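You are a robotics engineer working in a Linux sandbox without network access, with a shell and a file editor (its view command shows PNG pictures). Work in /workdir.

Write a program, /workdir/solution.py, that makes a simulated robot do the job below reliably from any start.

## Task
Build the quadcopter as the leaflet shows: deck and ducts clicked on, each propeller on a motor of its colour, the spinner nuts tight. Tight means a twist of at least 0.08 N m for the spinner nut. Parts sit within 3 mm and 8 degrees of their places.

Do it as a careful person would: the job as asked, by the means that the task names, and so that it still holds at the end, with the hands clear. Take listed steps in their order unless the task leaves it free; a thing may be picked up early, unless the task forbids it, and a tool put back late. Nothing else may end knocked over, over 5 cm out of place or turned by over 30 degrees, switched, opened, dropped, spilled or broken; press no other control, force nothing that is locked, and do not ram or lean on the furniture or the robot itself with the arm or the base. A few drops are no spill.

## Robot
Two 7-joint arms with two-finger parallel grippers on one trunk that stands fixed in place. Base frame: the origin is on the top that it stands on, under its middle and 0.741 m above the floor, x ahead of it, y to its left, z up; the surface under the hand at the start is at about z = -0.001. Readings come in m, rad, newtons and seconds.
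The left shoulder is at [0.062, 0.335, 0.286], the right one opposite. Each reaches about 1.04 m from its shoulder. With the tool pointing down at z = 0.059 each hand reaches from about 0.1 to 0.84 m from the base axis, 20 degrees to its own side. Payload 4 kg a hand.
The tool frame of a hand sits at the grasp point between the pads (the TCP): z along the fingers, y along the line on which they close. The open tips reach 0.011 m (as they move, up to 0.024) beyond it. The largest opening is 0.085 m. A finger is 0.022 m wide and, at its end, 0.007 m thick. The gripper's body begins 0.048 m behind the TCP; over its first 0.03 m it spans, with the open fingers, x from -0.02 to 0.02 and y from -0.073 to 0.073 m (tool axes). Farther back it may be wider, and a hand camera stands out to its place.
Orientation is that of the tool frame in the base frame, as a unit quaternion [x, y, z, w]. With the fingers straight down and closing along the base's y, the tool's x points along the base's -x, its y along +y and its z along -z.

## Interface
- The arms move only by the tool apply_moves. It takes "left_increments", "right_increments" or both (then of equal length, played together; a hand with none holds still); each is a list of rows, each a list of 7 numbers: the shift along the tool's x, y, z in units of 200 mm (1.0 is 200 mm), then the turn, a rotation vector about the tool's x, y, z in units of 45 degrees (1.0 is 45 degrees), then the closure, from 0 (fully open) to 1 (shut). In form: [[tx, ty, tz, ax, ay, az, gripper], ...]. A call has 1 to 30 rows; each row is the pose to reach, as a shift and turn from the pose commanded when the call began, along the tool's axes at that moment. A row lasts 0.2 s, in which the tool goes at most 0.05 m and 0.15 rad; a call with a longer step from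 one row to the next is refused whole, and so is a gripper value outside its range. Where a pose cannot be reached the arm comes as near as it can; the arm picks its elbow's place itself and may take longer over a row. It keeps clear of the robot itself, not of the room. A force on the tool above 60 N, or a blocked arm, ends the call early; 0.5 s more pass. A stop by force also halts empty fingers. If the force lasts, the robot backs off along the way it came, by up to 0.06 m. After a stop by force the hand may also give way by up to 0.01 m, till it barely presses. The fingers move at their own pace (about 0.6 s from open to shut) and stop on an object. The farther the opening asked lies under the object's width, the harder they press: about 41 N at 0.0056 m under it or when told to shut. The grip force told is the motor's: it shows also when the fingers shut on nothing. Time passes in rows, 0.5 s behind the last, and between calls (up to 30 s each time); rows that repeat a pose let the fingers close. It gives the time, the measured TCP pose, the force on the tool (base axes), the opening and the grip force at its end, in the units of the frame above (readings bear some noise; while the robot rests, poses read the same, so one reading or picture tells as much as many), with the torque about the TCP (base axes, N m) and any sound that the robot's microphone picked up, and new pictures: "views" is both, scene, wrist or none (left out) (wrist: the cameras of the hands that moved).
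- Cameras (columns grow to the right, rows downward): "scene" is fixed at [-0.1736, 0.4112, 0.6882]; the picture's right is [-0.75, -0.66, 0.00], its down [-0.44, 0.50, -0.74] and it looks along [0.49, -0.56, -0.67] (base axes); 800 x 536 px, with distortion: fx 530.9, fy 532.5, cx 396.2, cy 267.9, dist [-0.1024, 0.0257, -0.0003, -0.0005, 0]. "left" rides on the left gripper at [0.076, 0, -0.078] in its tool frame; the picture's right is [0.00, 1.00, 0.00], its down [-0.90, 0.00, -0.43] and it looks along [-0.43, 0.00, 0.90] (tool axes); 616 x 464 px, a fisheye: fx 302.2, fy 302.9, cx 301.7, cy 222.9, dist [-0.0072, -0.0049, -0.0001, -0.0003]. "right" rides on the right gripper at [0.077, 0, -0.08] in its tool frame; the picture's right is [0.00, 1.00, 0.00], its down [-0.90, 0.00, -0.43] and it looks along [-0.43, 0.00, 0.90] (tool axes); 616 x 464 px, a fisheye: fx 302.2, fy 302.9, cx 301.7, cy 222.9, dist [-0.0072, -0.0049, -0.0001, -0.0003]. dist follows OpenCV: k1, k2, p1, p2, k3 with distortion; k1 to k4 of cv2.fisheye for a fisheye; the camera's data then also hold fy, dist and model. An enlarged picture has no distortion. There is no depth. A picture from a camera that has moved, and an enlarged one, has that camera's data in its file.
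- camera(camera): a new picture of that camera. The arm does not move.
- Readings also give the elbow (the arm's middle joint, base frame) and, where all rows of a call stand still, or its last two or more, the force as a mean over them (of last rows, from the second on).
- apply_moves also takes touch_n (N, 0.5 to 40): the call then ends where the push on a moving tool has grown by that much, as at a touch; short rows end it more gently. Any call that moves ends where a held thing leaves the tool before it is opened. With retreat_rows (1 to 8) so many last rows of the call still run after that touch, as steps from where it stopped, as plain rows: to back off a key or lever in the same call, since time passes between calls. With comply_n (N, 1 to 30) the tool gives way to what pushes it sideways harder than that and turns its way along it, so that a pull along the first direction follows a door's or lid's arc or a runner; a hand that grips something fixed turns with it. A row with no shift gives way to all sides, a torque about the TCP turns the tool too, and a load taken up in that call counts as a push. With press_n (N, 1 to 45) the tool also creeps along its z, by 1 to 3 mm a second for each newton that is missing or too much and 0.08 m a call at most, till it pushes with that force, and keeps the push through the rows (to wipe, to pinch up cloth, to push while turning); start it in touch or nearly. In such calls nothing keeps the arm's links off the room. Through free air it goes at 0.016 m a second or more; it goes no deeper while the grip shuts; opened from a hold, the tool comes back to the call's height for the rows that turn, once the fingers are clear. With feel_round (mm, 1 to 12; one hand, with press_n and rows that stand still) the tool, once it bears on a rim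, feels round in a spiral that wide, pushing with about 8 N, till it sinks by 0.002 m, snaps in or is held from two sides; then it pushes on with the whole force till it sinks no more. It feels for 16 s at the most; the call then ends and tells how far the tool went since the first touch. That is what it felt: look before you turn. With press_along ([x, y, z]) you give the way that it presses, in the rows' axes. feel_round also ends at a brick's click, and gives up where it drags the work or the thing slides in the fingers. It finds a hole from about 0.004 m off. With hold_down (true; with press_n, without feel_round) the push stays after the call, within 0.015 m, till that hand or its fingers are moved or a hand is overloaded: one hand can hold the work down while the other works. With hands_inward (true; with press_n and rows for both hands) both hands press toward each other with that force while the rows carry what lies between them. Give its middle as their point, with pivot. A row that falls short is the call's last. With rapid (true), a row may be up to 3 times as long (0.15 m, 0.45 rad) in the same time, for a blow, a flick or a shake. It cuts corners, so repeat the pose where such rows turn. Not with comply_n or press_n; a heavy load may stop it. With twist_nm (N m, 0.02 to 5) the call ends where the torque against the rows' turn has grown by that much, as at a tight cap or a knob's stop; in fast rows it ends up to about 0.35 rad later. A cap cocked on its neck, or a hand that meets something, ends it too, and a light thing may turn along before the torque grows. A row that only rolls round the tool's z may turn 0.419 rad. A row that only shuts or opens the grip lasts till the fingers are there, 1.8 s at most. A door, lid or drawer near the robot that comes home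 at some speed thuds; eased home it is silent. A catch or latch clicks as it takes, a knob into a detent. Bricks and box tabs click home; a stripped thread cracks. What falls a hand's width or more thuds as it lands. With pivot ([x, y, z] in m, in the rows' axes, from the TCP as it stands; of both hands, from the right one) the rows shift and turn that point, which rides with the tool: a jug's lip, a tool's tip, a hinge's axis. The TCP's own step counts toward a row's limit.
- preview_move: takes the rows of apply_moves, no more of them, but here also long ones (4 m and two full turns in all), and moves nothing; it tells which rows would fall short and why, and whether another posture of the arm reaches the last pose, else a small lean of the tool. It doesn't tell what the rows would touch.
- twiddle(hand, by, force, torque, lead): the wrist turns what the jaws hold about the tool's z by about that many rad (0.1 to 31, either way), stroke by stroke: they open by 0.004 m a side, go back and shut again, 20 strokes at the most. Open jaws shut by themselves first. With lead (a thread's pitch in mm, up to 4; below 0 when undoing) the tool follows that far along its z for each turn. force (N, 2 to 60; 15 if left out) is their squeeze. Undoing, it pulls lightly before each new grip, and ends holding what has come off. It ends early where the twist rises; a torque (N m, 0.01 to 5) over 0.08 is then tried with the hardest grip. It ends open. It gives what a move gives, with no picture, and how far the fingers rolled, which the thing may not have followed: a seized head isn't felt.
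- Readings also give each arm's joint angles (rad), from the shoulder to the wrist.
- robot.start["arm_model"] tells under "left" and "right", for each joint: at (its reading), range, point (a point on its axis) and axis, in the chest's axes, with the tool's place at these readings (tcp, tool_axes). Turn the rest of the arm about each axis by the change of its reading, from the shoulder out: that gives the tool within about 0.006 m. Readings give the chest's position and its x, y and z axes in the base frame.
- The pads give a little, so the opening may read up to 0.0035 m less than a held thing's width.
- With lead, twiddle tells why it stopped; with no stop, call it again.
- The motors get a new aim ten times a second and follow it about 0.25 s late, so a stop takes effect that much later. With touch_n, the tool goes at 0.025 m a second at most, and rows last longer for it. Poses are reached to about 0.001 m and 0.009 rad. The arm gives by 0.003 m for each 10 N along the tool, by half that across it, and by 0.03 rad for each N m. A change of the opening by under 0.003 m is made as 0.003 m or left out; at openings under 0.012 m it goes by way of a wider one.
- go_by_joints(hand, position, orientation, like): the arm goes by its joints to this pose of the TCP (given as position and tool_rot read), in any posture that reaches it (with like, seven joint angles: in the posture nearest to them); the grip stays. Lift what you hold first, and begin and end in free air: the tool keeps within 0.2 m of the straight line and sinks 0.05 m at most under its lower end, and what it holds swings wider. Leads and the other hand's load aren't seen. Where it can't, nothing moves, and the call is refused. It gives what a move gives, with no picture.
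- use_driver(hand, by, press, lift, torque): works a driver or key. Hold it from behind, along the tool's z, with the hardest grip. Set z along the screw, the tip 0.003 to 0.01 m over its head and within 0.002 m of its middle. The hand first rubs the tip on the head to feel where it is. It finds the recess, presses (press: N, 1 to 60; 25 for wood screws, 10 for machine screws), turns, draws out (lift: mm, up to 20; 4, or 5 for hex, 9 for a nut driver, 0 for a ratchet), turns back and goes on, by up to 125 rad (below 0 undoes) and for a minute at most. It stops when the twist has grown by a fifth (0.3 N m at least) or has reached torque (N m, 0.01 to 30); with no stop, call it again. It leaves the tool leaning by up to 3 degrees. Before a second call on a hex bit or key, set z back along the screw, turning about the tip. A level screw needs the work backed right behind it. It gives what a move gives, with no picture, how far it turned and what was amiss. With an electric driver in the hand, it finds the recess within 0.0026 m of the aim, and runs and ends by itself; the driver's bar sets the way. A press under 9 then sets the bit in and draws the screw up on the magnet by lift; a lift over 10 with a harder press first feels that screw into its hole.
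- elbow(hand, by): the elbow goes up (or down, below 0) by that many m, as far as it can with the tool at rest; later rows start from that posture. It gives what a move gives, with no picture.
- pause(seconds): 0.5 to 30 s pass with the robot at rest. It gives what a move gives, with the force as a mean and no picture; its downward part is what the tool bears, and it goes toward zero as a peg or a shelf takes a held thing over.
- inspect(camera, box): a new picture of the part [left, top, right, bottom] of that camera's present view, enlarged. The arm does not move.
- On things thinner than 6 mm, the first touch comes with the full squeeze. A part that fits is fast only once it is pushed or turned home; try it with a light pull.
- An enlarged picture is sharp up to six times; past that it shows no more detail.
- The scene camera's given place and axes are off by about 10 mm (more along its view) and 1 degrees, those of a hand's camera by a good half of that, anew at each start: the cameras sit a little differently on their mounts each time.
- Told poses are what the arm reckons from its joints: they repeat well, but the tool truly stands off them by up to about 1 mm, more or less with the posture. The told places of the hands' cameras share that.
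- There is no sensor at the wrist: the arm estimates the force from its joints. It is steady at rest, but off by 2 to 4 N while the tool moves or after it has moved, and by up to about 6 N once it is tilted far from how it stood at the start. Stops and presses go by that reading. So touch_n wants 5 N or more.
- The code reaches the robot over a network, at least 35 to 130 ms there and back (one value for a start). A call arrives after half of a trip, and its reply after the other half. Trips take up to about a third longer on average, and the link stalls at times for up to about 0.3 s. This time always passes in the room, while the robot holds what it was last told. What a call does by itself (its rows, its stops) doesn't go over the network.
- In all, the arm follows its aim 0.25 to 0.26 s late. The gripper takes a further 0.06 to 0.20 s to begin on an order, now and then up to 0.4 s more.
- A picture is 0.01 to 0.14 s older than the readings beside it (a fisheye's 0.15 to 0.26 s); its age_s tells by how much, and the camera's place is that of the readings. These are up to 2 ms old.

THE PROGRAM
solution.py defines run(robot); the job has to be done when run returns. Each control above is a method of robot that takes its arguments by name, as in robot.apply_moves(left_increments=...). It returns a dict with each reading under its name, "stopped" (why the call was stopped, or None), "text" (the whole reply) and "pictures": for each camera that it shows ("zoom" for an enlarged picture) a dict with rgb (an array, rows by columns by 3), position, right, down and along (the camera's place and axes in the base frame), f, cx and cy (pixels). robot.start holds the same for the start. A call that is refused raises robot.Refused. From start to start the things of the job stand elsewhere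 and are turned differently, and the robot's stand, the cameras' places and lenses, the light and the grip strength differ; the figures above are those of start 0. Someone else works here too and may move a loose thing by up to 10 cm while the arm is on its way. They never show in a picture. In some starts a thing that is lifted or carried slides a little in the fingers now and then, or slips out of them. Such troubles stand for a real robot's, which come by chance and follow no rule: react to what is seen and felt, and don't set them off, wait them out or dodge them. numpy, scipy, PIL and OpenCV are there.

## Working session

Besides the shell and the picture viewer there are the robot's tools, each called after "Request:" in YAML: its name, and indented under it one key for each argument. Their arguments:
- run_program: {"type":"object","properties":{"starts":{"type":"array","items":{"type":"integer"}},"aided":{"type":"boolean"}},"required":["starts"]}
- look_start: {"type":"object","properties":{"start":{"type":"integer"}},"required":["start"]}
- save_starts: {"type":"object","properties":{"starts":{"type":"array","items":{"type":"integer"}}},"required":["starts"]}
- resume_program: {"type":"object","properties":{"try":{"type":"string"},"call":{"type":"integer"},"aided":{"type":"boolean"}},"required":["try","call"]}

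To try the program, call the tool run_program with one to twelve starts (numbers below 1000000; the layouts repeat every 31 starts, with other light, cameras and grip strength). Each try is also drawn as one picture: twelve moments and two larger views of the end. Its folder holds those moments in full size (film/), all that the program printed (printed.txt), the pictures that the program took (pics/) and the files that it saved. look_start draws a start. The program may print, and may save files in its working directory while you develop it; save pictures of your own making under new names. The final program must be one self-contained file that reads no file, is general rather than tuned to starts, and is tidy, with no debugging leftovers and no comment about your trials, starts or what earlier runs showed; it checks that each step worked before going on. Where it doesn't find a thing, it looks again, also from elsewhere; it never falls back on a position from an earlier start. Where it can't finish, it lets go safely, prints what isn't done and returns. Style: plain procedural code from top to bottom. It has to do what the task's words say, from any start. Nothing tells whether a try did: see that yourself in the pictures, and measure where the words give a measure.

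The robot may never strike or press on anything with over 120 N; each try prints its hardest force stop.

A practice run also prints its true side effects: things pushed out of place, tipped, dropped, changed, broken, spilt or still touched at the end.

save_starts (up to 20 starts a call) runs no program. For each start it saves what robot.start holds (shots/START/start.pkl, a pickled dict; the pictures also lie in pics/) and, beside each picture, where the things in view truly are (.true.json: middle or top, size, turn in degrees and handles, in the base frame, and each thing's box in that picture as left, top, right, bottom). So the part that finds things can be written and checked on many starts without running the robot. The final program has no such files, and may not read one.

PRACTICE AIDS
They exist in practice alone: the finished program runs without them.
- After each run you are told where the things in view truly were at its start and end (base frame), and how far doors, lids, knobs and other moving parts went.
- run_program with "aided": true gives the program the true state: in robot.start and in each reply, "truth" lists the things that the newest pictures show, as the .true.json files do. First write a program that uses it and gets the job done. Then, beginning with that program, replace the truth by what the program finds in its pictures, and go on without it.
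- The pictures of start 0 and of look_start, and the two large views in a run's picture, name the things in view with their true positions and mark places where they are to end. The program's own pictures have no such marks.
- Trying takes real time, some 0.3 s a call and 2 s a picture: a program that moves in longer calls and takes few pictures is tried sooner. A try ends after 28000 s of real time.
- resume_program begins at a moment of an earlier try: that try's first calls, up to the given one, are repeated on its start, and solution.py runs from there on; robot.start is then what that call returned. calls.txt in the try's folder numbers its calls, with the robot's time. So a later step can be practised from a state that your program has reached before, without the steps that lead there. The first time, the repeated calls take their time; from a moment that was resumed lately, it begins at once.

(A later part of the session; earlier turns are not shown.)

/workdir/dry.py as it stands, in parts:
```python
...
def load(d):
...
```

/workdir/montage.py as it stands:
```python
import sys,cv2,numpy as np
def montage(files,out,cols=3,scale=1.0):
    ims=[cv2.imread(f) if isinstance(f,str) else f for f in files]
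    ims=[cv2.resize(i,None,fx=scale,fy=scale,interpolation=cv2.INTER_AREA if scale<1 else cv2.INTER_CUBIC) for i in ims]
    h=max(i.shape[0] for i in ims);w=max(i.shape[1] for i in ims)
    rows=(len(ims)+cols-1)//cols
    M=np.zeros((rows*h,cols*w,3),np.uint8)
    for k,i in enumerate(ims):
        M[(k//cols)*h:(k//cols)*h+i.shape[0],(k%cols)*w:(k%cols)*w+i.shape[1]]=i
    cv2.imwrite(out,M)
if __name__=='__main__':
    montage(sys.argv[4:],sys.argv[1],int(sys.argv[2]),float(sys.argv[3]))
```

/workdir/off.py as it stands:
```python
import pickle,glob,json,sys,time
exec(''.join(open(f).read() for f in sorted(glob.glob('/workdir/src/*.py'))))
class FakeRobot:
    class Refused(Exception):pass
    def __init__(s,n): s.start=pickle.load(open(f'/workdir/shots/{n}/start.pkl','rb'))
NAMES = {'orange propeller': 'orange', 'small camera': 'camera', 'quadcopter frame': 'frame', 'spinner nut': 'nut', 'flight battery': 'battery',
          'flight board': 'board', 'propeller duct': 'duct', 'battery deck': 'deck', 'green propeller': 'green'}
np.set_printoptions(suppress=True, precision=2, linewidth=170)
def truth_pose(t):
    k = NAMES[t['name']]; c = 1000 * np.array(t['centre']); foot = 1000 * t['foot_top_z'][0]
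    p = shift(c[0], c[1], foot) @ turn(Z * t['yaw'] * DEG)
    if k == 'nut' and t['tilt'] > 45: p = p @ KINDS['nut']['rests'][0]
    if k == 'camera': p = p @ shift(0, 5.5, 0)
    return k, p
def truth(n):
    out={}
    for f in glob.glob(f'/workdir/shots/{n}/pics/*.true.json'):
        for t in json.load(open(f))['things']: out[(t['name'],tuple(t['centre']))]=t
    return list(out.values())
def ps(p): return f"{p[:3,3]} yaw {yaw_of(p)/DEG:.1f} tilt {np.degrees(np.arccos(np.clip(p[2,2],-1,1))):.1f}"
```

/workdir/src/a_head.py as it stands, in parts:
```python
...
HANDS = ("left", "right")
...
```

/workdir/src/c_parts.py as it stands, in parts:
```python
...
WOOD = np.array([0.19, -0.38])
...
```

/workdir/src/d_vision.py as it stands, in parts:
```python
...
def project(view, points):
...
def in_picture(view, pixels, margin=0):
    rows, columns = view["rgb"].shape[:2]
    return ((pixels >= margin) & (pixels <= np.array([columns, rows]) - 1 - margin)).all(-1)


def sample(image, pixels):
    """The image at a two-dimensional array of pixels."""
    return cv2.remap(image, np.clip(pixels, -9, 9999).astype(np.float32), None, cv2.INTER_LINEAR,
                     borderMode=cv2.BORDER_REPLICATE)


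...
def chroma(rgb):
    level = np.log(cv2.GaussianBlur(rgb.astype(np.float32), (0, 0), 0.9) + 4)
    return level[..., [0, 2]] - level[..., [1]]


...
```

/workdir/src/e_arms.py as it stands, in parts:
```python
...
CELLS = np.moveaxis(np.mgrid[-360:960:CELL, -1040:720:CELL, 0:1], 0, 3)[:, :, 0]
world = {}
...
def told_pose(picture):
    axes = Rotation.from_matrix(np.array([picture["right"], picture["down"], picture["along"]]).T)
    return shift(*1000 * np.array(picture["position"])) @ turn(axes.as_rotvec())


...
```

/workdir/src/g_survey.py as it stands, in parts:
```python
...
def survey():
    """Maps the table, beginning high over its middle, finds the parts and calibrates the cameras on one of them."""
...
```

View /workdir/tmp/m.png

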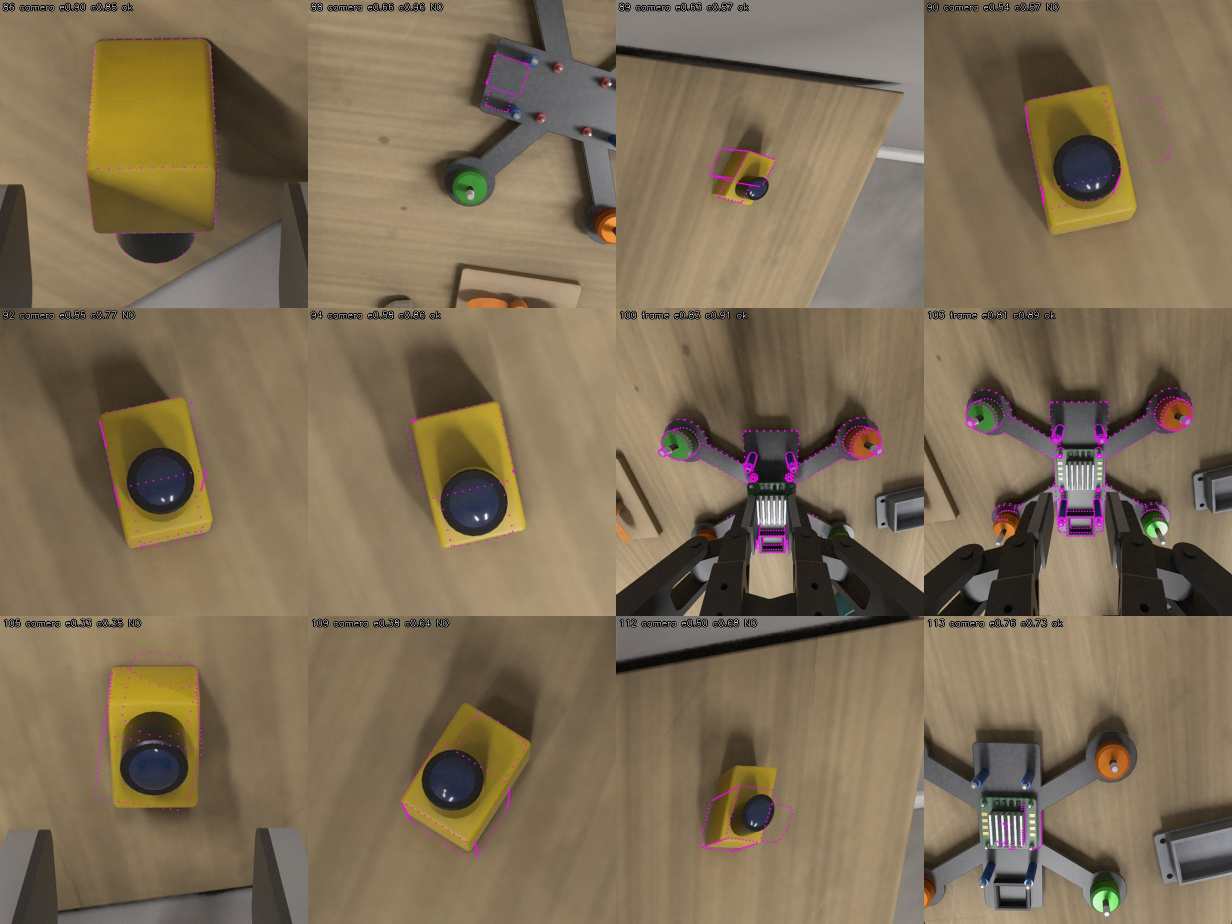

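```bash
cd /workdir && cat src/b_shapes.py | sed -n 1,200p; cat src/c_parts.py
```

```text
# ---------------------------------------------------------------- solid models

def new_model():
    return {"solids": [], "edges": [], "limbs": [], "patches": [], "label": None, "mirror": False}


def outline(sx, sy, corner, pitch):
    """Points round a rectangle with rounded corners, and their outward normals."""
    points, normals = [], []
    core = np.array([sx / 2 - corner, sy / 2 - corner, 0])
    arc = max(3, round(corner * PI / 2 / pitch)) if corner > 1.3 else 0
    for k in range(4):
        normal = np.round([np.cos(k * PI / 2), np.sin(k * PI / 2), 0])
        along = np.cross(Z, normal)
        count = int(2 * abs(core @ along) / pitch + 0.3)
        for t in (np.arange(count) + 0.5) / max(count, 1) * 2 - 1:
            points.append(core * (normal + t * along) + corner * normal)
            normals.append(normal)
        for a in (k + (np.arange(arc) + 0.5) / max(arc, 1)) * PI / 2:
            normals.append(np.array([np.cos(a), np.sin(a), 0]))
            points.append(core * (normal + along) + corner * normals[-1])
    return np.array(points), np.array(normals)


def add_edge(model, at, point, side_a, side_b, fillet=0.0):
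    """One sample of the edge between two faces with the normals side_a and side_b."""
    core = apply(at, point - fillet * (side_a + side_b))
    model["edges"].append(np.r_[core, at[:3, :3] @ side_a, at[:3, :3] @ side_b, fillet])


def add_loop(model, at, sx, sy, corner, z, up=1, out=1, fillet=0.0, pitch=2.5):
    for point, normal in zip(*outline(sx, sy, corner, pitch)):
        add_edge(model, at, point + z * Z, up * Z, out * normal, fillet)


def add_hole(model, at, diameter, depth):
    for z, up in ((0, -1), (depth, 1)):
        add_loop(model, at, diameter, diameter, diameter / 2, z, up, -1)


def add_limb(model, at, centre, radius, slope=0.0):
    """A ring of a smooth surface: it adds to the outline wherever the view grazes it."""
    for side in (-1, 1):
        model["limbs"].append(np.r_[apply(at, centre), at[:3, 2], radius, slope, side])


def add_solid(model, at, sx, sy, corner, z0, z1, wall=1e3):
    model["solids"].append((inverse(at), sx / 2 - corner, sy / 2 - corner, corner, z0, z1, wall))


def add_patch(model, at, point, normal, colour):
    model["patches"].append(np.r_[apply(at, point), at[:3, :3] @ normal, COLOURS.index(colour)])


def add_prism(model, at, sx, sy, corner, z0, z1, colour=None, wall=1e3, fillet=0.0, pitch=2.5):
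    """An upright prism with rounded corners; with a wall it is hollow."""
    add_solid(model, at, sx, sy, corner, z0 + 0.6 * fillet, z1 - 0.6 * fillet, wall)
    for z, up in ((z0, -1), (z1, 1)):
        add_loop(model, at, sx, sy, corner, z, up, 1, fillet, pitch)
        if wall < sx:
            add_loop(model, at, sx - 2 * wall, sy - 2 * wall, max(corner - wall, 0), z, up, -1, 0, pitch)
    count = int((z1 - z0 - 2 * fillet) / min(pitch, 2.5) + 0.3)
    levels = z0 + fillet + (np.arange(count) + 0.5) / max(count, 1) * (z1 - z0 - 2 * fillet)
    for i, j in itertools.product((-1, 1), repeat=2) if sx > 2 * corner else [(0, 0)]:
        for z in levels:
            add_limb(model, at, [i * (sx / 2 - corner), j * (sy / 2 - corner), z], corner)
    if colour:
        for point, normal in zip(*outline(sx, sy, corner, 2 * pitch)):
            add_patch(model, at, point + (z0 + z1) / 2 * Z, normal, colour)
            add_patch(model, at, point + z1 * Z - min(wall / 2, 1.5, sx / 8) * normal, Z, colour)
            if wall < sx:
                add_patch(model, at, point + (z0 + z1) / 2 * Z - wall * normal, -normal, colour)


def add_round(model, at, diameter, z0, z1, colour=None, **more):
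    add_prism(model, at, diameter, diameter, diameter / 2, z0, z1, colour, **more)


def finished(model):
    for key, width in (("edges", 10), ("limbs", 9), ("patches", 7)):
        model[key] = np.array(model[key]).reshape(-1, width)
    return model


def hidden(points, eye, bodies):
    """Which points are covered, seen from the eye, by the bodies (pairs of model and pose)."""
    covered = np.zeros(len(points), bool)
    steps = np.linspace(0, 1, 9)
    for model, pose in bodies:
        local = apply(inverse(pose), np.vstack([points, eye]))
        for at, hx, hy, corner, z0, z1, wall in model["solids"]:
            p = apply(at, local)
            p, ray = p[:-1], p[-1] - p[:-1]
            ends = (np.array([[z0], [z1]]) - p[:, 2]) / (ray[:, 2] + 1e-9)
            t0, t1 = np.clip(ends.min(0), 0, 1), np.clip(ends.max(0), 0, 1)
            t = t0[:, None] + (t1 - t0)[:, None] * steps
            dx = np.abs(p[:, :1] + t * ray[:, :1]) - hx
            dy = np.abs(p[:, 1:2] + t * ray[:, 1:2]) - hy
            depth = corner - np.hypot(np.maximum(dx, 0), np.maximum(dy, 0)) - np.minimum(np.maximum(dx, dy), 0)
            covered |= (t1 > t0) & (depth.max(1) > 0) & (depth.min(1) < wall)
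    return covered


def all_contours(model, eye):
    """Every contour sample in the model's axes: place, normal across the view, way out, and if it faces the eye."""
    edges, limbs = model["edges"], model["limbs"]
    core, a, b, fillet = edges[:, :3], edges[:, 3:6], edges[:, 6:9], edges[:, 9:]
    ray = unit(eye - core)
    facing_a, facing_b = (a * ray).sum(1), (b * ray).sum(1)
    normal = unit(np.cross(np.cross(a, b), ray))
    normal *= np.where((normal * (a + b)).sum(1) < 0, -1, 1)[:, None]
    crease = (facing_a > 0) & (facing_b > 0)
    out = np.where(crease[:, None], unit(a + b), normal)
    facing = (np.maximum(facing_a, facing_b) > 0) & ~(crease & (np.minimum(facing_a, facing_b) < 0.1))
    centre, axis, radius, slope, side = limbs[:, :3], limbs[:, 3:6], limbs[:, 6:7], limbs[:, 7:8], limbs[:, 8:]
    height = ((eye - centre) * axis).sum(1, keepdims=True)
    across = eye - centre - height * axis
    cos = (radius - slope * height) / (np.linalg.norm(across, axis=1, keepdims=True) + 1e-9)
    sin = side * np.sqrt(np.clip(1 - cos ** 2, 0, 1))
    radial = cos * unit(across) + sin * np.cross(axis, unit(across))
    limb_normal = unit(radial + slope * axis)
    return (np.vstack([core + fillet * out, centre + radius * radial]), np.vstack([normal, limb_normal]),
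            np.vstack([out, limb_normal]), np.r_[facing, np.abs(cos[:, 0]) < 0.9])


def contours(model, pose, view, others=()):
    """The contour samples that a view can see, and their normals, in the base frame."""
    eye = view["pose"][:3, 3]
    points, normals, out, facing = all_contours(model, apply(inverse(pose), eye))
    probes = apply(pose, (points + 0.25 * out)[facing])
    points, normals = apply(pose, points[facing]), normals[facing] @ pose[:3, :3].T
    seen = in_picture(view, project(view, points), 6)
    seen &= ~hidden(probes + 0.5 * unit(eye - probes), eye, [(model, pose), *others, *view["bodies"]])
    return points[seen], normals[seen]


# ---------------------------------------------------------------- the kit

HUES = {"red": (-15, 30, 0.55), "orange": (38, 70, 0.9), "yellow": (72, 98, 0.85), "green": (108, 140, 0.6),
        "board": (128, 168, 0.28), "teal": (166, 205, 0.3), "blue": (208, 265, 0.3)}
COLOURS = [*HUES, "grey", "wood"]
WOOD = np.array([0.19, -0.38])
HERE = np.eye(4)
MOTORS = [(68, 50, "orange"), (-68, 50, "green"), (-68, -50, "orange"), (68, -50, "green")]


def frame_model():
    model = new_model()
    add_prism(model, shift(0, -4), 44, 124, 3, 9, 12, "grey", fillet=1.0, pitch=5)
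    for x, y, colour in MOTORS:
        at, i, j = shift(x, y), np.sign(x), np.sign(y)
        add_round(model, at, 34, 9, 12, fillet=1.0, pitch=5)
        add_prism(model, at @ turn(Z * np.arctan2(32 * j, 50 * i)) @ shift(-35), 50, 14.8, 0, 9, 12, fillet=1.0, pitch=5)
        add_round(model, at, 21.9, 12, 24.8, colour)
        add_solid(model, at, 18.4, 18.4, 9.2, 24.8, 27.1)
        add_loop(model, at, 18.5, 18.5, 9.25, 27.1)
        for point in outline(12, 12, 6, 3)[0]:
            add_patch(model, at, point + 27.1 * Z, Z, colour)
        add_solid(model, at, 4.6, 4.6, 2.3, 27.1, 42.3)
        add_loop(model, at, 4.8, 4.8, 2.4, 43.0, fillet=1.4)
        for z in (37, 38, 39, 40, 41):
            add_limb(model, at, z * Z, 2.45)
        add_round(model, shift(15 * i, 4 + 34 * j), 6.3, 12, 37.9, "blue")
        add_round(model, shift(15 * i, 4 + 34 * j), 3.8, 37.9, 42.7)
        add_round(model, shift(15.25 * i, 4 + 15.25 * j), 6.2, 12, 15.6, "red")
        add_round(model, shift(15.25 * i, 4 + 15.25 * j), 2.8, 15.6, 22.7)
    add_tray(model, shift(0, -52), 20, 17, 12, 12, 19.7)
    return finished(model)


def add_tray(model, at, sx, sy, base, floor, top):
    """Four walls with a lead-in round a pocket of sx by sy."""
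    add_solid(model, at, sx + 6.2, sy + 6.2, 0, base - 1, floor)
    add_solid(model, at, sx + 6.2, sy + 6.2, 0, floor, top - 1.25, 3.1)
    add_solid(model, at, sx + 6.2, sy + 6.2, 0, floor, top, 1.5)
    add_loop(model, at, sx + 6.2, sy + 6.2, 0, top)
    add_loop(model, at, sx + 6.2, sy + 6.2, 0, base + 0.3, -1)
    add_loop(model, at, sx, sy, 0, top - 1.25, 1, -1)
    add_loop(model, at, sx, sy, 0, floor + 0.3, -1, -1)


def camera_model():
    model = new_model()
    add_prism(model, HERE, 18.9, 16, 1, 0, 28, "yellow", fillet=1.0, pitch=1.5)
    add_round(model, shift(0, 0, 19) @ turn(X * PI / 2), 13.3, 8, 19, "grey", pitch=2)
    return finished(model)


def board_model():
    model = new_model()
    add_prism(model, HERE, 38, 38, 3.2, 0, 1.9, "board", pitch=2)
    add_solid(model, HERE, 21.5, 22, 0, 1.9, 6.7)
    add_loop(model, HERE, 21.8, 22, 0, 2.2, -1)
    for i, j in itertools.product((-1, 1), repeat=2):
        add_hole(model, shift(15.25 * i, 15.25 * j), 3.8, 1.9)
        for z in (4, 6, 8, 10, 12):
            add_limb(model, HERE, [10.3 * i, 10.6 * j, z], 0.45)
    for x in (-10, -6, -2, 2, 6, 10):
        add_solid(model, shift(x), 1.4, 22, 0, 6.7, 14.1)
        add_loop(model, shift(x), 1.4, 22, 0, 14.1, pitch=4.5)
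        add_patch(model, shift(x), 14.1 * Z, Z, "grey")
        for y in (-7, 0, 7):
            add_patch(model, HERE, [x, y, 0], -Z, "board")
    return finished(model)


def deck_model():
    model = new_model()
    add_prism(model, HERE, 42.1, 80.1, 3.3, 0, 2.5, "grey")
    add_tray(model, HERE, 31, 53, 2.5, 2.5, 13.75)
    for i, j in itertools.product((-1, 1), repeat=2):
        add_hole(model, shift(15 * i, 34 * j), 4.6, 2.5)
    for point in outline(34, 56, 0, 6)[0]:
        add_patch(model, HERE, point + 13.75 * Z, Z, "grey")
        add_patch(model, HERE, point, -Z, "grey")
    return finished(model)


def battery_model():
    model = new_model()
    add_prism(model, HERE, 30.1, 52, 1.75, 0, 28, fillet=1.75)
    for j in (-1, 1):
        for x in range(-12, 13, 3):
            add_edge(model, HERE, np.array([x, 11.7 * j, 28.1]), Z, j * Y)
        for a, y in itertools.product((-9, 0, 9), (15, 22)):
            add_patch(model, HERE, [a, j * y, 28], Z, "red")
            add_patch(model, HERE, [a, j * y, 0], -Z, "red")
            add_patch(model, HERE, [a, j * 26, y - 4], j * Y, "red")
            for i in (-1, 1):
                add_patch(model, HERE, [15 * i, j * y, 14 + a], i * X, "red")
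        for a in (-9, 0, 9):
            add_patch(model, HERE, [a, 9 * j, 28], Z, "grey")
            add_patch(model, HERE, [15 * j, a, 20], j * X, "grey")
            add_patch(model, HERE, [a, 6 * j, 0], -Z, "red")
    return finished({**model, "label": np.mgrid[-11:11.1:0.5, -8:8.1:0.5, 28:29].T[0]})


def duct_model():
    model = new_model()
    add_solid(model, HERE, 84, 84, 42, 0, 12, 1.9)
    add_solid(model, HERE, 85, 85, 42.5, 12, 22, 1.2)
    add_solid(model, HERE, 87, 87, 43.5, 22, 26.5, 1.2)
    add_loop(model, HERE, 88, 88, 44, 26.9, pitch=3.5)
    add_loop(model, HERE, 80, 80, 40, 0, -1, -1, pitch=3.5)
    add_loop(model, HERE, 84, 84, 42, 0, -1, pitch=3.5)
    add_round(model, HERE, 30, 0, 6.6, "teal", wall=3.65, pitch=2)
    for point, normal in zip(*outline(86, 86, 43, 10)):
        add_patch(model, HERE, point + 26.9 * Z, Z, "teal")
        add_patch(model, HERE, point - 2 * normal, -Z, "teal")
        add_patch(model, HERE, point + 14 * Z - 2 * normal, -normal, "teal")
    for k in range(4):
        add_prism(model, turn(Z * k * PI / 2) @ shift(27.5), 26, 6, 0, 0.2, 3.4, "teal", pitch=3)
    return finished(model)


def propeller_model(colour, twist):
    model = new_model()
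    add_round(model, HERE, 13.95, 0, 8.3, colour, pitch=1.2)
    add_loop(model, HERE, 5.1, 5.1, 2.55, 8.3, 1, -1, pitch=1)
    for k in range(2):
        at = turn(Z * k * PI) @ shift(21.3, 0, 4.1) @ turn(X * twist)
        add_solid(model, at, 33, 10, 5, -0.5, 0)
        for a in np.arange(-130, 131, 10) * DEG:
            add_edge(model, at, np.array([17 * np.cos(a), 6.75 * np.sin(a), 0]), Z,
                     unit(np.array([6.75 * np.cos(a), 17 * np.sin(a), 0])))
        for x, y in itertools.product((-9, -3, 3, 9, 13), (-2.5, 2.5)):
            add_patch(model, at, [x, y, 0.3], Z, colour)
    return finished(model)


def nut_model():
    model = new_model()
    add_round(model, HERE, 16.35, 0, 12, pitch=1.2)
    add_loop(model, HERE, 5.2, 5.2, 2.6, 0, -1, -1)
    for a in np.arange(6, 84, 7) * DEG:
        add_limb(model, HERE, (12 + 9.45 * np.sin(a)) * Z, 7.55 * np.cos(a), 0.8 * np.tan(a))
    for diameter, top in ((14, 14.5), (11.5, 17.5), (7, 20)):
        add_solid(model, HERE, diameter, diameter, diameter / 2, 12, top)
    for normal in outline(8, 8, 4, 2)[1]:
        for radius, z, slope in ((8.2, 3, 0), (8.2, 9, 0), (7.2, 15, 0.3), (5.2, 19, 0.9), (2.6, 20.9, 2.2)):
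            add_patch(model, HERE, radius * normal + z * Z, unit(normal + slope * Z), "grey")
    return finished({**model, "mirror": True})


def grip(axis, width, centre, span, floor=None, ledge=False, up=Z):
    """Two opposite faces to hold: their middle, half extent (across, up), and the lowest place for the finger tips.

    The floor always counts where the part has a ledge there, and otherwise only when it is set into its seat.
    A grip without a floor is for taking the part from its underside.
    """
    return {"axis": axis, "width": width, "centre": np.array(centre, float), "span": span, "floor": floor, "ledge": ledge,
            "up": up, "slack": 0.0, "pinch": False}


def aslant(main, length, most=75):
    """Grips at an angle to a main one. They need a wider opening, and serve only to carry a part to a better place."""
    return [{**main, "axis": apply(turn(Z * a), main["axis"]), "slack": main["width"] * (np.cos(a) - 1) + length * abs(np.sin(a))}
            for a in np.r_[-most:0:15, 15:most + 1:15] * DEG]


def box_grips(sx, sy, *faces):
    return [grip(X, sx, *faces), grip(Y, sy, *faces), *aslant(grip(X, sx, *faces), sy)]


def pinch(skin, up, angle):
    """A level grip on a lying part, by the two points of its skin that the pads meet first."""
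    axis = apply(turn(up * angle), Y)
    a, b = skin[np.argmax(skin @ axis)], skin[np.argmin(skin @ axis)]
    span = (np.abs([np.cross(axis, up), up] @ (a - b)) / 2 + 1) / 0.8
    return {**grip(axis, (a - b) @ axis, (a + b) / 2, span, 3, up=up), "pinch": True}


def nut_grips(rests):
    """A nut is held by its flats; a lying one that leaves no room for that is taken askew or pinched by its ends."""
    model = nut_model()
    skin = np.vstack([-0.01 * Z, model["edges"][:, :3]] + [limb[:3] + limb[6] * outline(8, 8, 4, 0.3)[1] for limb in model["limbs"]])
    flats = [grip(axis, 16.3, (0, 0, 6), (4, 5.5), 3) for axis in outline(8, 8, 4, 2)[1][:6] @ turn(Z * PI / 12)[:3, :3]]
    skewed = [grip(np.cos(a) * Y + np.sin(a) * Z, 16.3 + 9.3 * abs(a), (0, 0, 9.5), (8, 1.5), 3, up=X) for a in np.r_[-30, -15, 15, 30] * DEG]
    return flats + skewed + [pinch(skin, turn(rest * DEG)[2, :3], angle * DEG) for rest in rests for angle in range(40, 141, 10)]


def lying(facts, rotation):
    """The pose of a part so turned that touches the level zero, with its middle over the origin."""
    pose, edges = rotation @ shift(0, 0, -facts["height"] / 2), facts["model"]["edges"]
    return shift(0, 0, -(apply(pose, edges[:, :3])[:, 2] - edges[:, 9]).min()) @ pose


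def kind(title, model, count, symmetry, radius, height, colours, area, grips, rests=(HERE,), lead=0.0, slant=0, proud=0.0, press=None):
    """The facts about one kind of part.

    Radius and height bound the part, and area bounds its outline on the map. Rests are the ways it can lie, the usual
    one first: poses, or turns in degrees. Lead is how far it slides into its seat, with the hand leaning by up to slant
    degrees; it then still stands proud by so much. Press gives the fingers' opening, their level on the part and the
    forces that push it home.
    """
    facts = {"title": title, "model": model, "count": count, "symmetry": symmetry, "radius": radius, "height": height,
             "colours": colours.split(), "area": area, "grips": grips, "lead": lead, "slant": slant, "proud": proud, "press": press}
    return {**facts, "rests": [rest if rest.ndim == 2 else lying(facts, turn(rest * DEG)) for rest in rests]}


PEG = 16.1
HUB = grip(Y, 14, (0, 0, 4.5), (2, 3), 1.3)
CLICK = [18, 27, 36, 45]
KINDS = {
    "duct": kind("duct", duct_model(), 4, 4, 44, 27, "teal", (4500, 12500),
                 [grip(way, 4, 40.5 * way + 16 * Z, (3, 8), 6, True) for way in outline(8, 8, 4, 2)[1]]
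                 + [grip(np.cross(Z, way), 6, 28 * way + 1.8 * Z, (3, 1.5)) for way in (X, -X, Y, -Y)],
                 [HERE, 180 * Y], lead=15, press=(36, 3.4, CLICK)),
    "frame": kind("frame", frame_model(), 1, 1, 102, 44, "grey", (8000, 50000), [grip(X, 44, (0, 0, 10), (8, 2), 4)]),
    "camera": kind("camera", camera_model(), 1, 1, 20, 28, "yellow", (400, 2100),
                   [grip(X, 19, (0, 0, 19), (7, 7), 11), grip(Y, 27.5, (0, -5.7, 19), (4, 4), 11),
                    *aslant(grip(X, 19, (0, -4, 19), (6, 6), 11), 30)],
                   [HERE, 90 * Y, -90 * Y, -90 * X, 180 * Y, 48 * X], lead=8, slant=30),
    "board": kind("flight board", board_model(), 1, 2, 26, 14, "grey board", (1150, 2900),
                  box_grips(21.6, 22, (0, 0, 9), (10, 4), 5, True) + [grip(axis, 38, (0, 0, 1), (8, 1)) for axis in (X, Y)],
                  [HERE, 180 * Y, 124 * X, 124 * Y], lead=7, slant=20),
    "deck": kind("deck", deck_model(), 1, 2, 45, 14, "grey", (1400, 6000),
                 box_grips(37.2, 59.2, (0, 0, 9), (10, 4), 3.8, True) + [grip(X, 42.1, (0, 0, 1.2), (8, 1))],
                 [HERE, 180 * Y, 102 * Y], lead=5, press=(13, 2.7, CLICK)),
    "battery": kind("battery", battery_model(), 1, 2, 30, 28, "red", (900, 4800),
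                    box_grips(30, 52, (0, 0, 19), (9, 7), 14.5),
                    [HERE, 90 * Y, 180 * Y, 90 * X], lead=9.5, slant=20, proud=2.6, press=(13, 28, [30])),
    "orange": kind("orange propeller", propeller_model("orange", 16.7 * DEG), 2, 2, 38, 8.3, "orange", (650, 1900),
                   [HUB, *aslant(HUB, 60, 30)], [shift(0, 0, PEG), HERE], lead=16.5, slant=40),
    "green": kind("green propeller", propeller_model("green", -16.7 * DEG), 2, 2, 38, 8.3, "green", (650, 1900),
                  [HUB, *aslant(HUB, 60, 30)], [shift(0, 0, PEG), HERE], lead=16.5, slant=40),
    "nut": kind("spinner nut", nut_model(), 4, 12, 12, 21.4, "grey", (30, 1000), nut_grips([90 * Y, 117 * Y]),
                [90 * Y, HERE, 117 * Y], lead=5, proud=3.6),
}
STEPS = [[("camera", shift(0, -51.3, 12.3)), ("board", shift(0, 4, 16.2))],
         [("deck", shift(0, 4, 38.1))],
         [("battery", shift(0, 4, 40.6))],
         [("duct", shift(x, y, 12)) for x, y, _ in MOTORS],
         [(colour, shift(x, y, 27.6) @ turn(Z * PI / 2)) for x, y, colour in MOTORS],
         [("nut", shift(x, y, 36)) for x, y, _ in MOTORS]]
```

```bash
cd /workdir && python3 - <<'E'
import pickle,glob,numpy as np
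np.set_printoptions(precision=3,suppress=True)
C=[]
for f in sorted(glob.glob('runs/0[2-4]*/world.pkl')):
    try: w=pickle.load(open(f,'rb'))
    except Exception as e: continue
    for h,a in w['arms'].items():
        if 'wood' not in a: continue
        C.append(a['cast'])
        if np.abs(a['cast']).max()>0.07: print(f,h,a['cast'],a['wood'])
C=np.array(C); print(len(C),C.mean(0),C.std(0),np.percentile(C,[1,5,50,95,99],axis=0))
E
```

```text
runs/024_start1/world.pkl left [-0.043  0.109] 7826
runs/024_start3/world.pkl left [ 0.071 -0.029] 8814
runs/024_start4/world.pkl left [-0.06   0.138] 8081
runs/024_start4/world.pkl right [-0.043  0.096] 10712
runs/025_start13/world.pkl left [ 0.047 -0.109] 8967
runs/025_start13/world.pkl right [ 0.067 -0.162] 10438
runs/025_start2/world.pkl left [-0.111  0.043] 9160
runs/025_start20/world.pkl left [-0.028  0.103] 3020
runs/025_start20/world.pkl right [0.073 0.003] 10440
runs/025_start6/world.pkl left [-0.065  0.096] 2848
runs/025_start9/world.pkl left [-0.037  0.075] 8520
runs/026_start37/world.pkl right [-0.088  0.056] 10750
runs/026_start40/world.pkl left [-0.056  0.153] 2831
runs/026_start40/world.pkl right [-0.041  0.104] 10608
runs/026_start42/world.pkl right [-0.059  0.083] 10625
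runs/026_start45/world.pkl right [ 0.042 -0.073] 10586
runs/026_start64/world.pkl left [-0.067  0.079] 8960
runs/031_start73/world.pkl right [-0.013  0.085] 10615
runs/031_start95/world.pkl left [-0.017  0.076] 8939
runs/032_start40/world.pkl left [-0.056  0.153] 2831
runs/032_start40/world.pkl right [-0.042  0.105] 10576
runs/036_start22/world.pkl left [ 0.078 -0.048] 10362
runs/036_start22/world.pkl right [ 0.071 -0.068] 10832
runs/036_start25/world.pkl left [-0.04   0.107] 3167
runs/036_start25/world.pkl right [-0.107  0.117] 11157
runs/036_start26/world.pkl left [-0.033  0.074] 2894
runs/036_start26/world.pkl right [-0.035  0.075] 10462
runs/036_start28/world.pkl right [-0.026  0.101] 11141
runs/036_start67/world.pkl left [-0.032  0.1  ] 3001
runs/042_start56/world.pkl left [-0.058  0.078] 2657
runs/042_start56/world.pkl right [-0.059  0.099] 11141
runs/042_start60/world.pkl left [-0.135  0.129] 5787
runs/042_start60/world.pkl right [-0.056  0.074] 11016
runs/042_start74/world.pkl left [-0.054  0.076] 3027
runs/042_start77/world.pkl left [-0.154  0.191] 11135
runs/042_start87/world.pkl right [-0.043  0.099] 11104
158 [-0.01  0.03] [0.04 0.05] [[-0.121 -0.089]
 [-0.064 -0.049]
 [-0.009  0.031]
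 [ 0.053  0.105]
 [ 0.072  0.153]]
```

```bash
cd /workdir
cat > tmp/cast.py <<'E'
exec(open('/workdir/off.py').read())
from multiprocessing import Pool
cells0 = CELLS[(np.abs(CELLS - [275, 0, 0]) < [175, 260, 1]).all(2)]
def one(d):
    out=[]
    for h in HANDS:
        rows=[]
        for f in sorted(glob.glob(f'{d}/pics/*_{h}.png'))[:14]:
            j=json.load(open(f[:-3]+'json')); j['rgb']=cv2.imread(f)[:,:,::-1].copy(); j['pose']=told_pose(j)
            if 'model' not in j: continue
            c=cells0[in_picture(j,project(j,cells0),20)]
            if len(c)<10: continue
            px=project(j,c)[None]
            col=sample(chroma(j['rgb']),px)[0]-WOOD
            cast=np.zeros(2)
            for _ in range(3):
                w=col[np.linalg.norm(col-cast,axis=1)<0.2]
                if len(w): cast=np.median(w,0)
            rows.append((len(w),len(c),*cast,*np.median(col,0)))
        rows=np.array(rows)
        if len(rows):
            g=rows[rows[:,0]>1500]
            b=rows[rows[:,0].argmax()]
            out.append((d,h,b,g[:,2:4].std(0) if len(g) else None, rows[0]))
    return out
if __name__=='__main__':
    ds=sorted(glob.glob('runs/036_*')+glob.glob('runs/042_*')+glob.glob('runs/031_*')+glob.glob('runs/026_*')+glob.glob('runs/025_*'))
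    np.set_printoptions(precision=3)
    with Pool(8) as p:
        for o in p.map(one,ds):
            for d,h,b,s,first in o:
                try: old=pickle.load(open(d+'/world.pkl','rb'))['arms'][h]['cast']
                except Exception: old=np.zeros(2)
                if np.abs(old-b[2:4]).max()>0.02 or np.abs(b[2:4]).max()>0.1 or np.abs(first[2:4]-b[2:4]).max()>0.04: print(d[5:],h,int(b[0]),int(b[1]),'new',b[2:4],'old',old,'std',s,'first',int(first[0]),first[2:4])
E
nproc; python3 tmp/cast.py
```

```text
2
025_start13 left 8397 11223 new [ 0.05  -0.114] old [ 0.047 -0.109] std [0.014 0.029] first 5875 [ 0.049 -0.11 ]
025_start13 right 9613 11223 new [ 0.067 -0.156] old [ 0.067 -0.162] std [0.005 0.019] first 3514 [ 0.049 -0.093]
025_start14 left 8899 11216 new [-0.023 -0.006] old [-0.033  0.032] std [0.01  0.021] first 4698 [-0.008 -0.03 ]
025_start14 right 8885 11223 new [-0.02  -0.025] old [-0.02  -0.026] std [0.006 0.017] first 6874 [-0.034  0.017]
025_start2 left 8021 11223 new [-0.107  0.031] old [-0.111  0.043] std [0.007 0.012] first 7355 [-0.112  0.048]
025_start2 right 9287 11223 new [-0.017  0.021] old [-0.019  0.027] std [0.005 0.018] first 4367 [-0.034  0.075]
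025_start20 right 9118 11222 new [0.076 0.002] old [0.073 0.003] std [0.01  0.023] first 5684 [0.055 0.052]
025_start9 right 9034 11223 new [-0.006  0.03 ] old [-0.005  0.027] std [0.009 0.023] first 5453 [-0.027  0.076]
026_start32 right 9066 11223 new [ 0.025 -0.006] old [0.01  0.031] std [0.007 0.02 ] first 4737 [0.012 0.043]
026_start34 right 9158 11223 new [-0.027  0.034] old [-0.031  0.039] std [0.006 0.019] first 3662 [-0.045  0.083]
026_start35 right 9368 11223 new [0.013 0.007] old [0.012 0.01 ] std [0.007 0.024] first 4150 [-0.003  0.049]
026_start37 right 9217 11223 new [-0.086  0.053] old [-0.088  0.056] std [0.011 0.031] first 4979 [-0.11   0.102]
026_start39 left 7822 11195 new [-0.017  0.003] old [-0.028  0.028] std [0.003 0.006] first 6324 [-0.016  0.004]
026_start40 left 1898 2831 new [-0.049  0.141] old [-0.056  0.153] std [0. 0.] first 1898 [-0.049  0.141]
026_start40 right 9117 11223 new [-0.04   0.099] old [-0.041  0.104] std [0.011 0.034] first 5304 [-0.051  0.142]
026_start44 left 9366 11223 new [-0.039  0.096] old [-0.026  0.04 ] std [0.007 0.026] first 5087 [-0.026  0.05 ]
026_start44 right 9480 11222 new [-0.025  0.043] old [-0.025  0.038] std [0.005 0.018] first 6745 [-0.039  0.099]
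026_start45 right 8826 11223 new [ 0.044 -0.077] old [ 0.042 -0.073] std [0.005 0.018] first 6521 [ 0.03 -0.03]
026_start64 right 9392 11223 new [-0.061  0.049] old [-0.063  0.057] std [0.005 0.016] first 6659 [-0.074  0.095]
031_start36 right 9315 11223 new [ 0.026 -0.011] old [ 0.023 -0.004] std [0.009 0.028] first 3423 [0.015 0.031]
031_start38 right 10914 11223 new [-0.113  0.251] old [-0.047  0.068] std [0.02  0.055] first 4639 [-0.052  0.087]
031_start43 right 8838 11223 new [-0.019  0.024] old [-0.023  0.032] std [0.01  0.025] first 3523 [-0.038  0.068]
031_start46 left 8324 11222 new [-0.016  0.019] old [-0.034  0.042] std [0.004 0.014] first 7582 [-0.022  0.035]
031_start46 right 9094 11223 new [-0.001 -0.01 ] old [-0.004 -0.003] std [0.007 0.019] first 4449 [-0.023  0.049]
031_start47 right 9191 11223 new [0.018 0.012] old [0.019 0.008] std [0.009 0.026] first 6022 [0.004 0.054]
031_start48 right 10453 11223 new [-0.083  0.215] old [-0.017  0.028] std [0.018 0.053] first 4172 [-0.02   0.036]
031_start49 right 8511 11223 new [0.009 0.004] old [0.004 0.015] std [0.007 0.021] first 5848 [-0.006  0.047]
031_start50 right 8642 11223 new [ 0.048 -0.03 ] old [ 0.045 -0.024] std [0.014 0.046] first 6165 [0.033 0.017]
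031_start51 right 8886 11223 new [ 0.044 -0.014] old [ 0.041 -0.011] std [0.008 0.022] first 5287 [0.029 0.038]
031_start68 right 9404 11223 new [0.001 0.017] old [0.    0.019] std [0.024 0.054] first 4063 [-0.014  0.062]
031_start95 right 9466 11223 new [0.019 0.054] old [0.018 0.049] std [0.004 0.016] first 3811 [0.01  0.096]
036_start21 left 8383 11209 new [ 0.047 -0.072] old [ 0.044 -0.066] std [0.005 0.018] first 6603 [ 0.034 -0.028]
036_start21 right 9082 11223 new [ 0.05  -0.057] old [ 0.052 -0.064] std [0.008 0.022] first 5246 [0.028 0.001]
036_start22 left 8602 11187 new [ 0.08  -0.052] old [ 0.078 -0.048] std [0.005 0.017] first 6762 [ 0.069 -0.011]
036_start22 right 9178 11223 new [ 0.073 -0.073] old [ 0.071 -0.068] std [0.027 0.072] first 8669 [ 0.053 -0.02 ]
036_start23 right 9511 11223 new [-0.05   0.049] old [-0.052  0.052] std [0.027 0.057] first 2674 [-0.066  0.11 ]
036_start24 right 8711 11223 new [-0.002 -0.042] old [-0.011 -0.012] std [0.007 0.022] first 3367 [-0.019  0.015]
036_start25 left 2145 3167 new [-0.025  0.085] old [-0.04   0.107] std [0. 0.] first 2145 [-0.025  0.085]
036_start25 right 7928 11221 new [-0.102  0.105] old [-0.107  0.117] std [0.016 0.039] first 4463 [-0.107  0.127]
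036_start27 right 9341 11223 new [ 0.053 -0.047] old [ 0.057 -0.057] std [0.007 0.023] first 5027 [0.04  0.001]
036_start28 right 8810 11223 new [-0.013  0.068] old [-0.026  0.101] std [0.005 0.016] first 8807 [-0.02   0.092]
036_start29 left 2148 2951 new [ 0.011 -0.009] old [0.    0.015] std [0. 0.] first 2148 [ 0.011 -0.009]
036_start30 right 8746 11223 new [ 0.001 -0.032] old [-0.012  0.003] std [0.006 0.02 ] first 8555 [-0.006 -0.006]
036_start67 right 9278 11223 new [-0.006  0.059] old [-0.009  0.064] std [0.006 0.022] first 1562 [-0.018  0.106]
042_start60 left 4509 5787 new [-0.133  0.125] old [-0.135  0.129] std [0. 0.] first 4509 [-0.133  0.125]
042_start60 right 8663 11223 new [-0.054  0.069] old [-0.056  0.074] std [0.006 0.022] first 2956 [-0.067  0.118]
042_start61 right 9080 11223 new [-0.051 -0.001] old [-0.056  0.017] std [0.008 0.02 ] first 6708 [-0.071  0.052]
042_start63 right 9014 11223 new [-0.05   0.018] old [-0.069  0.067] std [0.007 0.023] first 4112 [-0.066  0.073]
042_start65 right 9031 11223 new [ 0.026 -0.024] old [ 0.022 -0.017] std [0.005 0.017] first 3790 [0.008 0.031]
042_start74 right 9084 11223 new [-0.045  0.051] old [-0.048  0.059] std [0.009 0.023] first 2858 [-0.064  0.097]
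042_start77 left 8052 11222 new [-0.048 -0.049] old [-0.154  0.191] std [0.005 0.016] first 2383 [-0.052 -0.037]
042_start82 right 9104 11223 new [ 0.014 -0.003] old [0.011 0.003] std [0.006 0.021] first 6324 [-0.    0.05]
```

```bash
cd /workdir && cat > tmp/cast2.py <<'E'
exec(open('/workdir/off.py').read())
cells0 = CELLS[(np.abs(CELLS - [275, 0, 0]) < [175, 260, 1]).all(2)]
np.set_printoptions(precision=3)
for d,h in (('runs/031_start38','right'),('runs/042_start77','left'),('runs/036_start22','right')):
  for f in sorted(glob.glob(f'{d}/pics/*_{h}.png'))[:14]:
    j=json.load(open(f[:-3]+'json')); j['rgb']=cv2.imread(f)[:,:,::-1].copy(); j['pose']=told_pose(j)
    c=cells0[in_picture(j,project(j,cells0),20)]
    if len(c)<10: continue
    px=project(j,c)[None]; r=np.linalg.norm(px[0]-[j['cx'],j['cy']],axis=1)
    col=sample(chroma(j['rgb']),px)[0]-WOOD
    w=col[np.linalg.norm(col,axis=1)<0.2]
    print(f,len(c),(r<j['f']).sum(),len(w),np.median(w,0),np.median(col,0))
E
python3 tmp/cast2.py
```

```text
runs/031_start38/pics/000_right.png 5732 5619 3863 [-0.049  0.079] [-0.056  0.095]
runs/031_start38/pics/008_right.png 11223 11223 8364 [-0.039  0.05 ] [-0.043  0.061]
runs/031_start38/pics/010_right.png 11223 11223 7371 [-0.04   0.052] [-0.048  0.071]
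runs/031_start38/pics/013_right.png 10366 10366 8328 [-0.048  0.074] [-0.05   0.079]
runs/031_start38/pics/016_right.png 8369 8110 5173 [-0.052  0.082] [-0.059  0.095]
runs/031_start38/pics/035_right.png 2395 1002 892 [-0.046  0.066] [-0.133  0.281]
runs/031_start38/pics/047_right.png 1668 1668 537 [-0.059  0.101] [-0.145  0.268]
runs/031_start38/pics/053_right.png 193 0 81 [-0.059  0.087] [-0.169  0.151]
runs/031_start38/pics/058_right.png 11223 11223 6480 [-0.055  0.101] [-0.065  0.121]
runs/031_start38/pics/061_right.png 11044 11044 8244 [-0.049  0.078] [-0.052  0.087]
runs/031_start38/pics/066_right.png 11223 11223 8204 [-0.042  0.056] [-0.047  0.067]
runs/031_start38/pics/070_right.png 8102 8089 7106 [-0.043  0.056] [-0.044  0.059]
runs/031_start38/pics/098_right.png 11223 11223 2530 [-0.056  0.101] [-0.113  0.253]
runs/031_start38/pics/101_right.png 1870 677 1713 [-0.064  0.122] [-0.065  0.124]
runs/042_start77/pics/000_left.png 2999 2974 2375 [-0.051 -0.036] [-0.058 -0.038]
runs/042_start77/pics/063_left.png 11222 11222 8070 [-0.048 -0.049] [-0.052 -0.04 ]
runs/042_start77/pics/068_left.png 11223 11223 4496 [-0.053 -0.044] [-0.155  0.193]
runs/042_start77/pics/076_left.png 8001 7849 5506 [-0.061 -0.008] [-0.069  0.013]
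runs/042_start77/pics/080_left.png 2296 1448 200 [-0.066  0.004] [-0.182  0.232]
runs/036_start22/pics/000_right.png 10585 9778 8748 [ 0.053 -0.02 ] [ 0.05  -0.017]
runs/036_start22/pics/007_right.png 11223 11223 8676 [ 0.07  -0.066] [ 0.066 -0.056]
runs/036_start22/pics/009_right.png 11223 11223 8695 [ 0.068 -0.057] [ 0.063 -0.042]
runs/036_start22/pics/012_right.png 10323 10323 8119 [ 0.064 -0.043] [ 0.058 -0.028]
runs/036_start22/pics/016_right.png 1997 1930 1819 [ 0.071 -0.065] [ 0.07  -0.063]
runs/036_start22/pics/033_right.png 11091 11091 8386 [ 0.062 -0.035] [ 0.057 -0.025]
runs/036_start22/pics/051_right.png 11223 11223 9381 [ 0.073 -0.072] [ 0.071 -0.067]
runs/036_start22/pics/062_right.png 6441 6441 5291 [ 0.077 -0.084] [ 0.077 -0.083]
runs/036_start22/pics/067_right.png 11223 11223 9102 [ 0.075 -0.083] [ 0.073 -0.078]
runs/036_start22/pics/072_right.png 11223 11223 9274 [ 0.075 -0.085] [ 0.073 -0.081]
runs/036_start22/pics/108_right.png 4055 3817 3159 [0.042 0.075] [0.032 0.105]
runs/036_start22/pics/113_right.png 8885 8353 6734 [-0.004  0.121] [-0.024  0.14 ]
runs/036_start22/pics/118_right.png 9730 9599 8113 [ 0.074 -0.077] [ 0.072 -0.072]
runs/036_start22/pics/123_right.png 3114 2562 2538 [ 0.062 -0.034] [ 0.06  -0.029]
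```

```bash
cd /workdir && python3 montage.py tmp/m.png 3 0.6 runs/031_start38/pics/{066,098}_right.png runs/036_start22/pics/{072,108,113,118}_right.png
```

```text
(no output)
```

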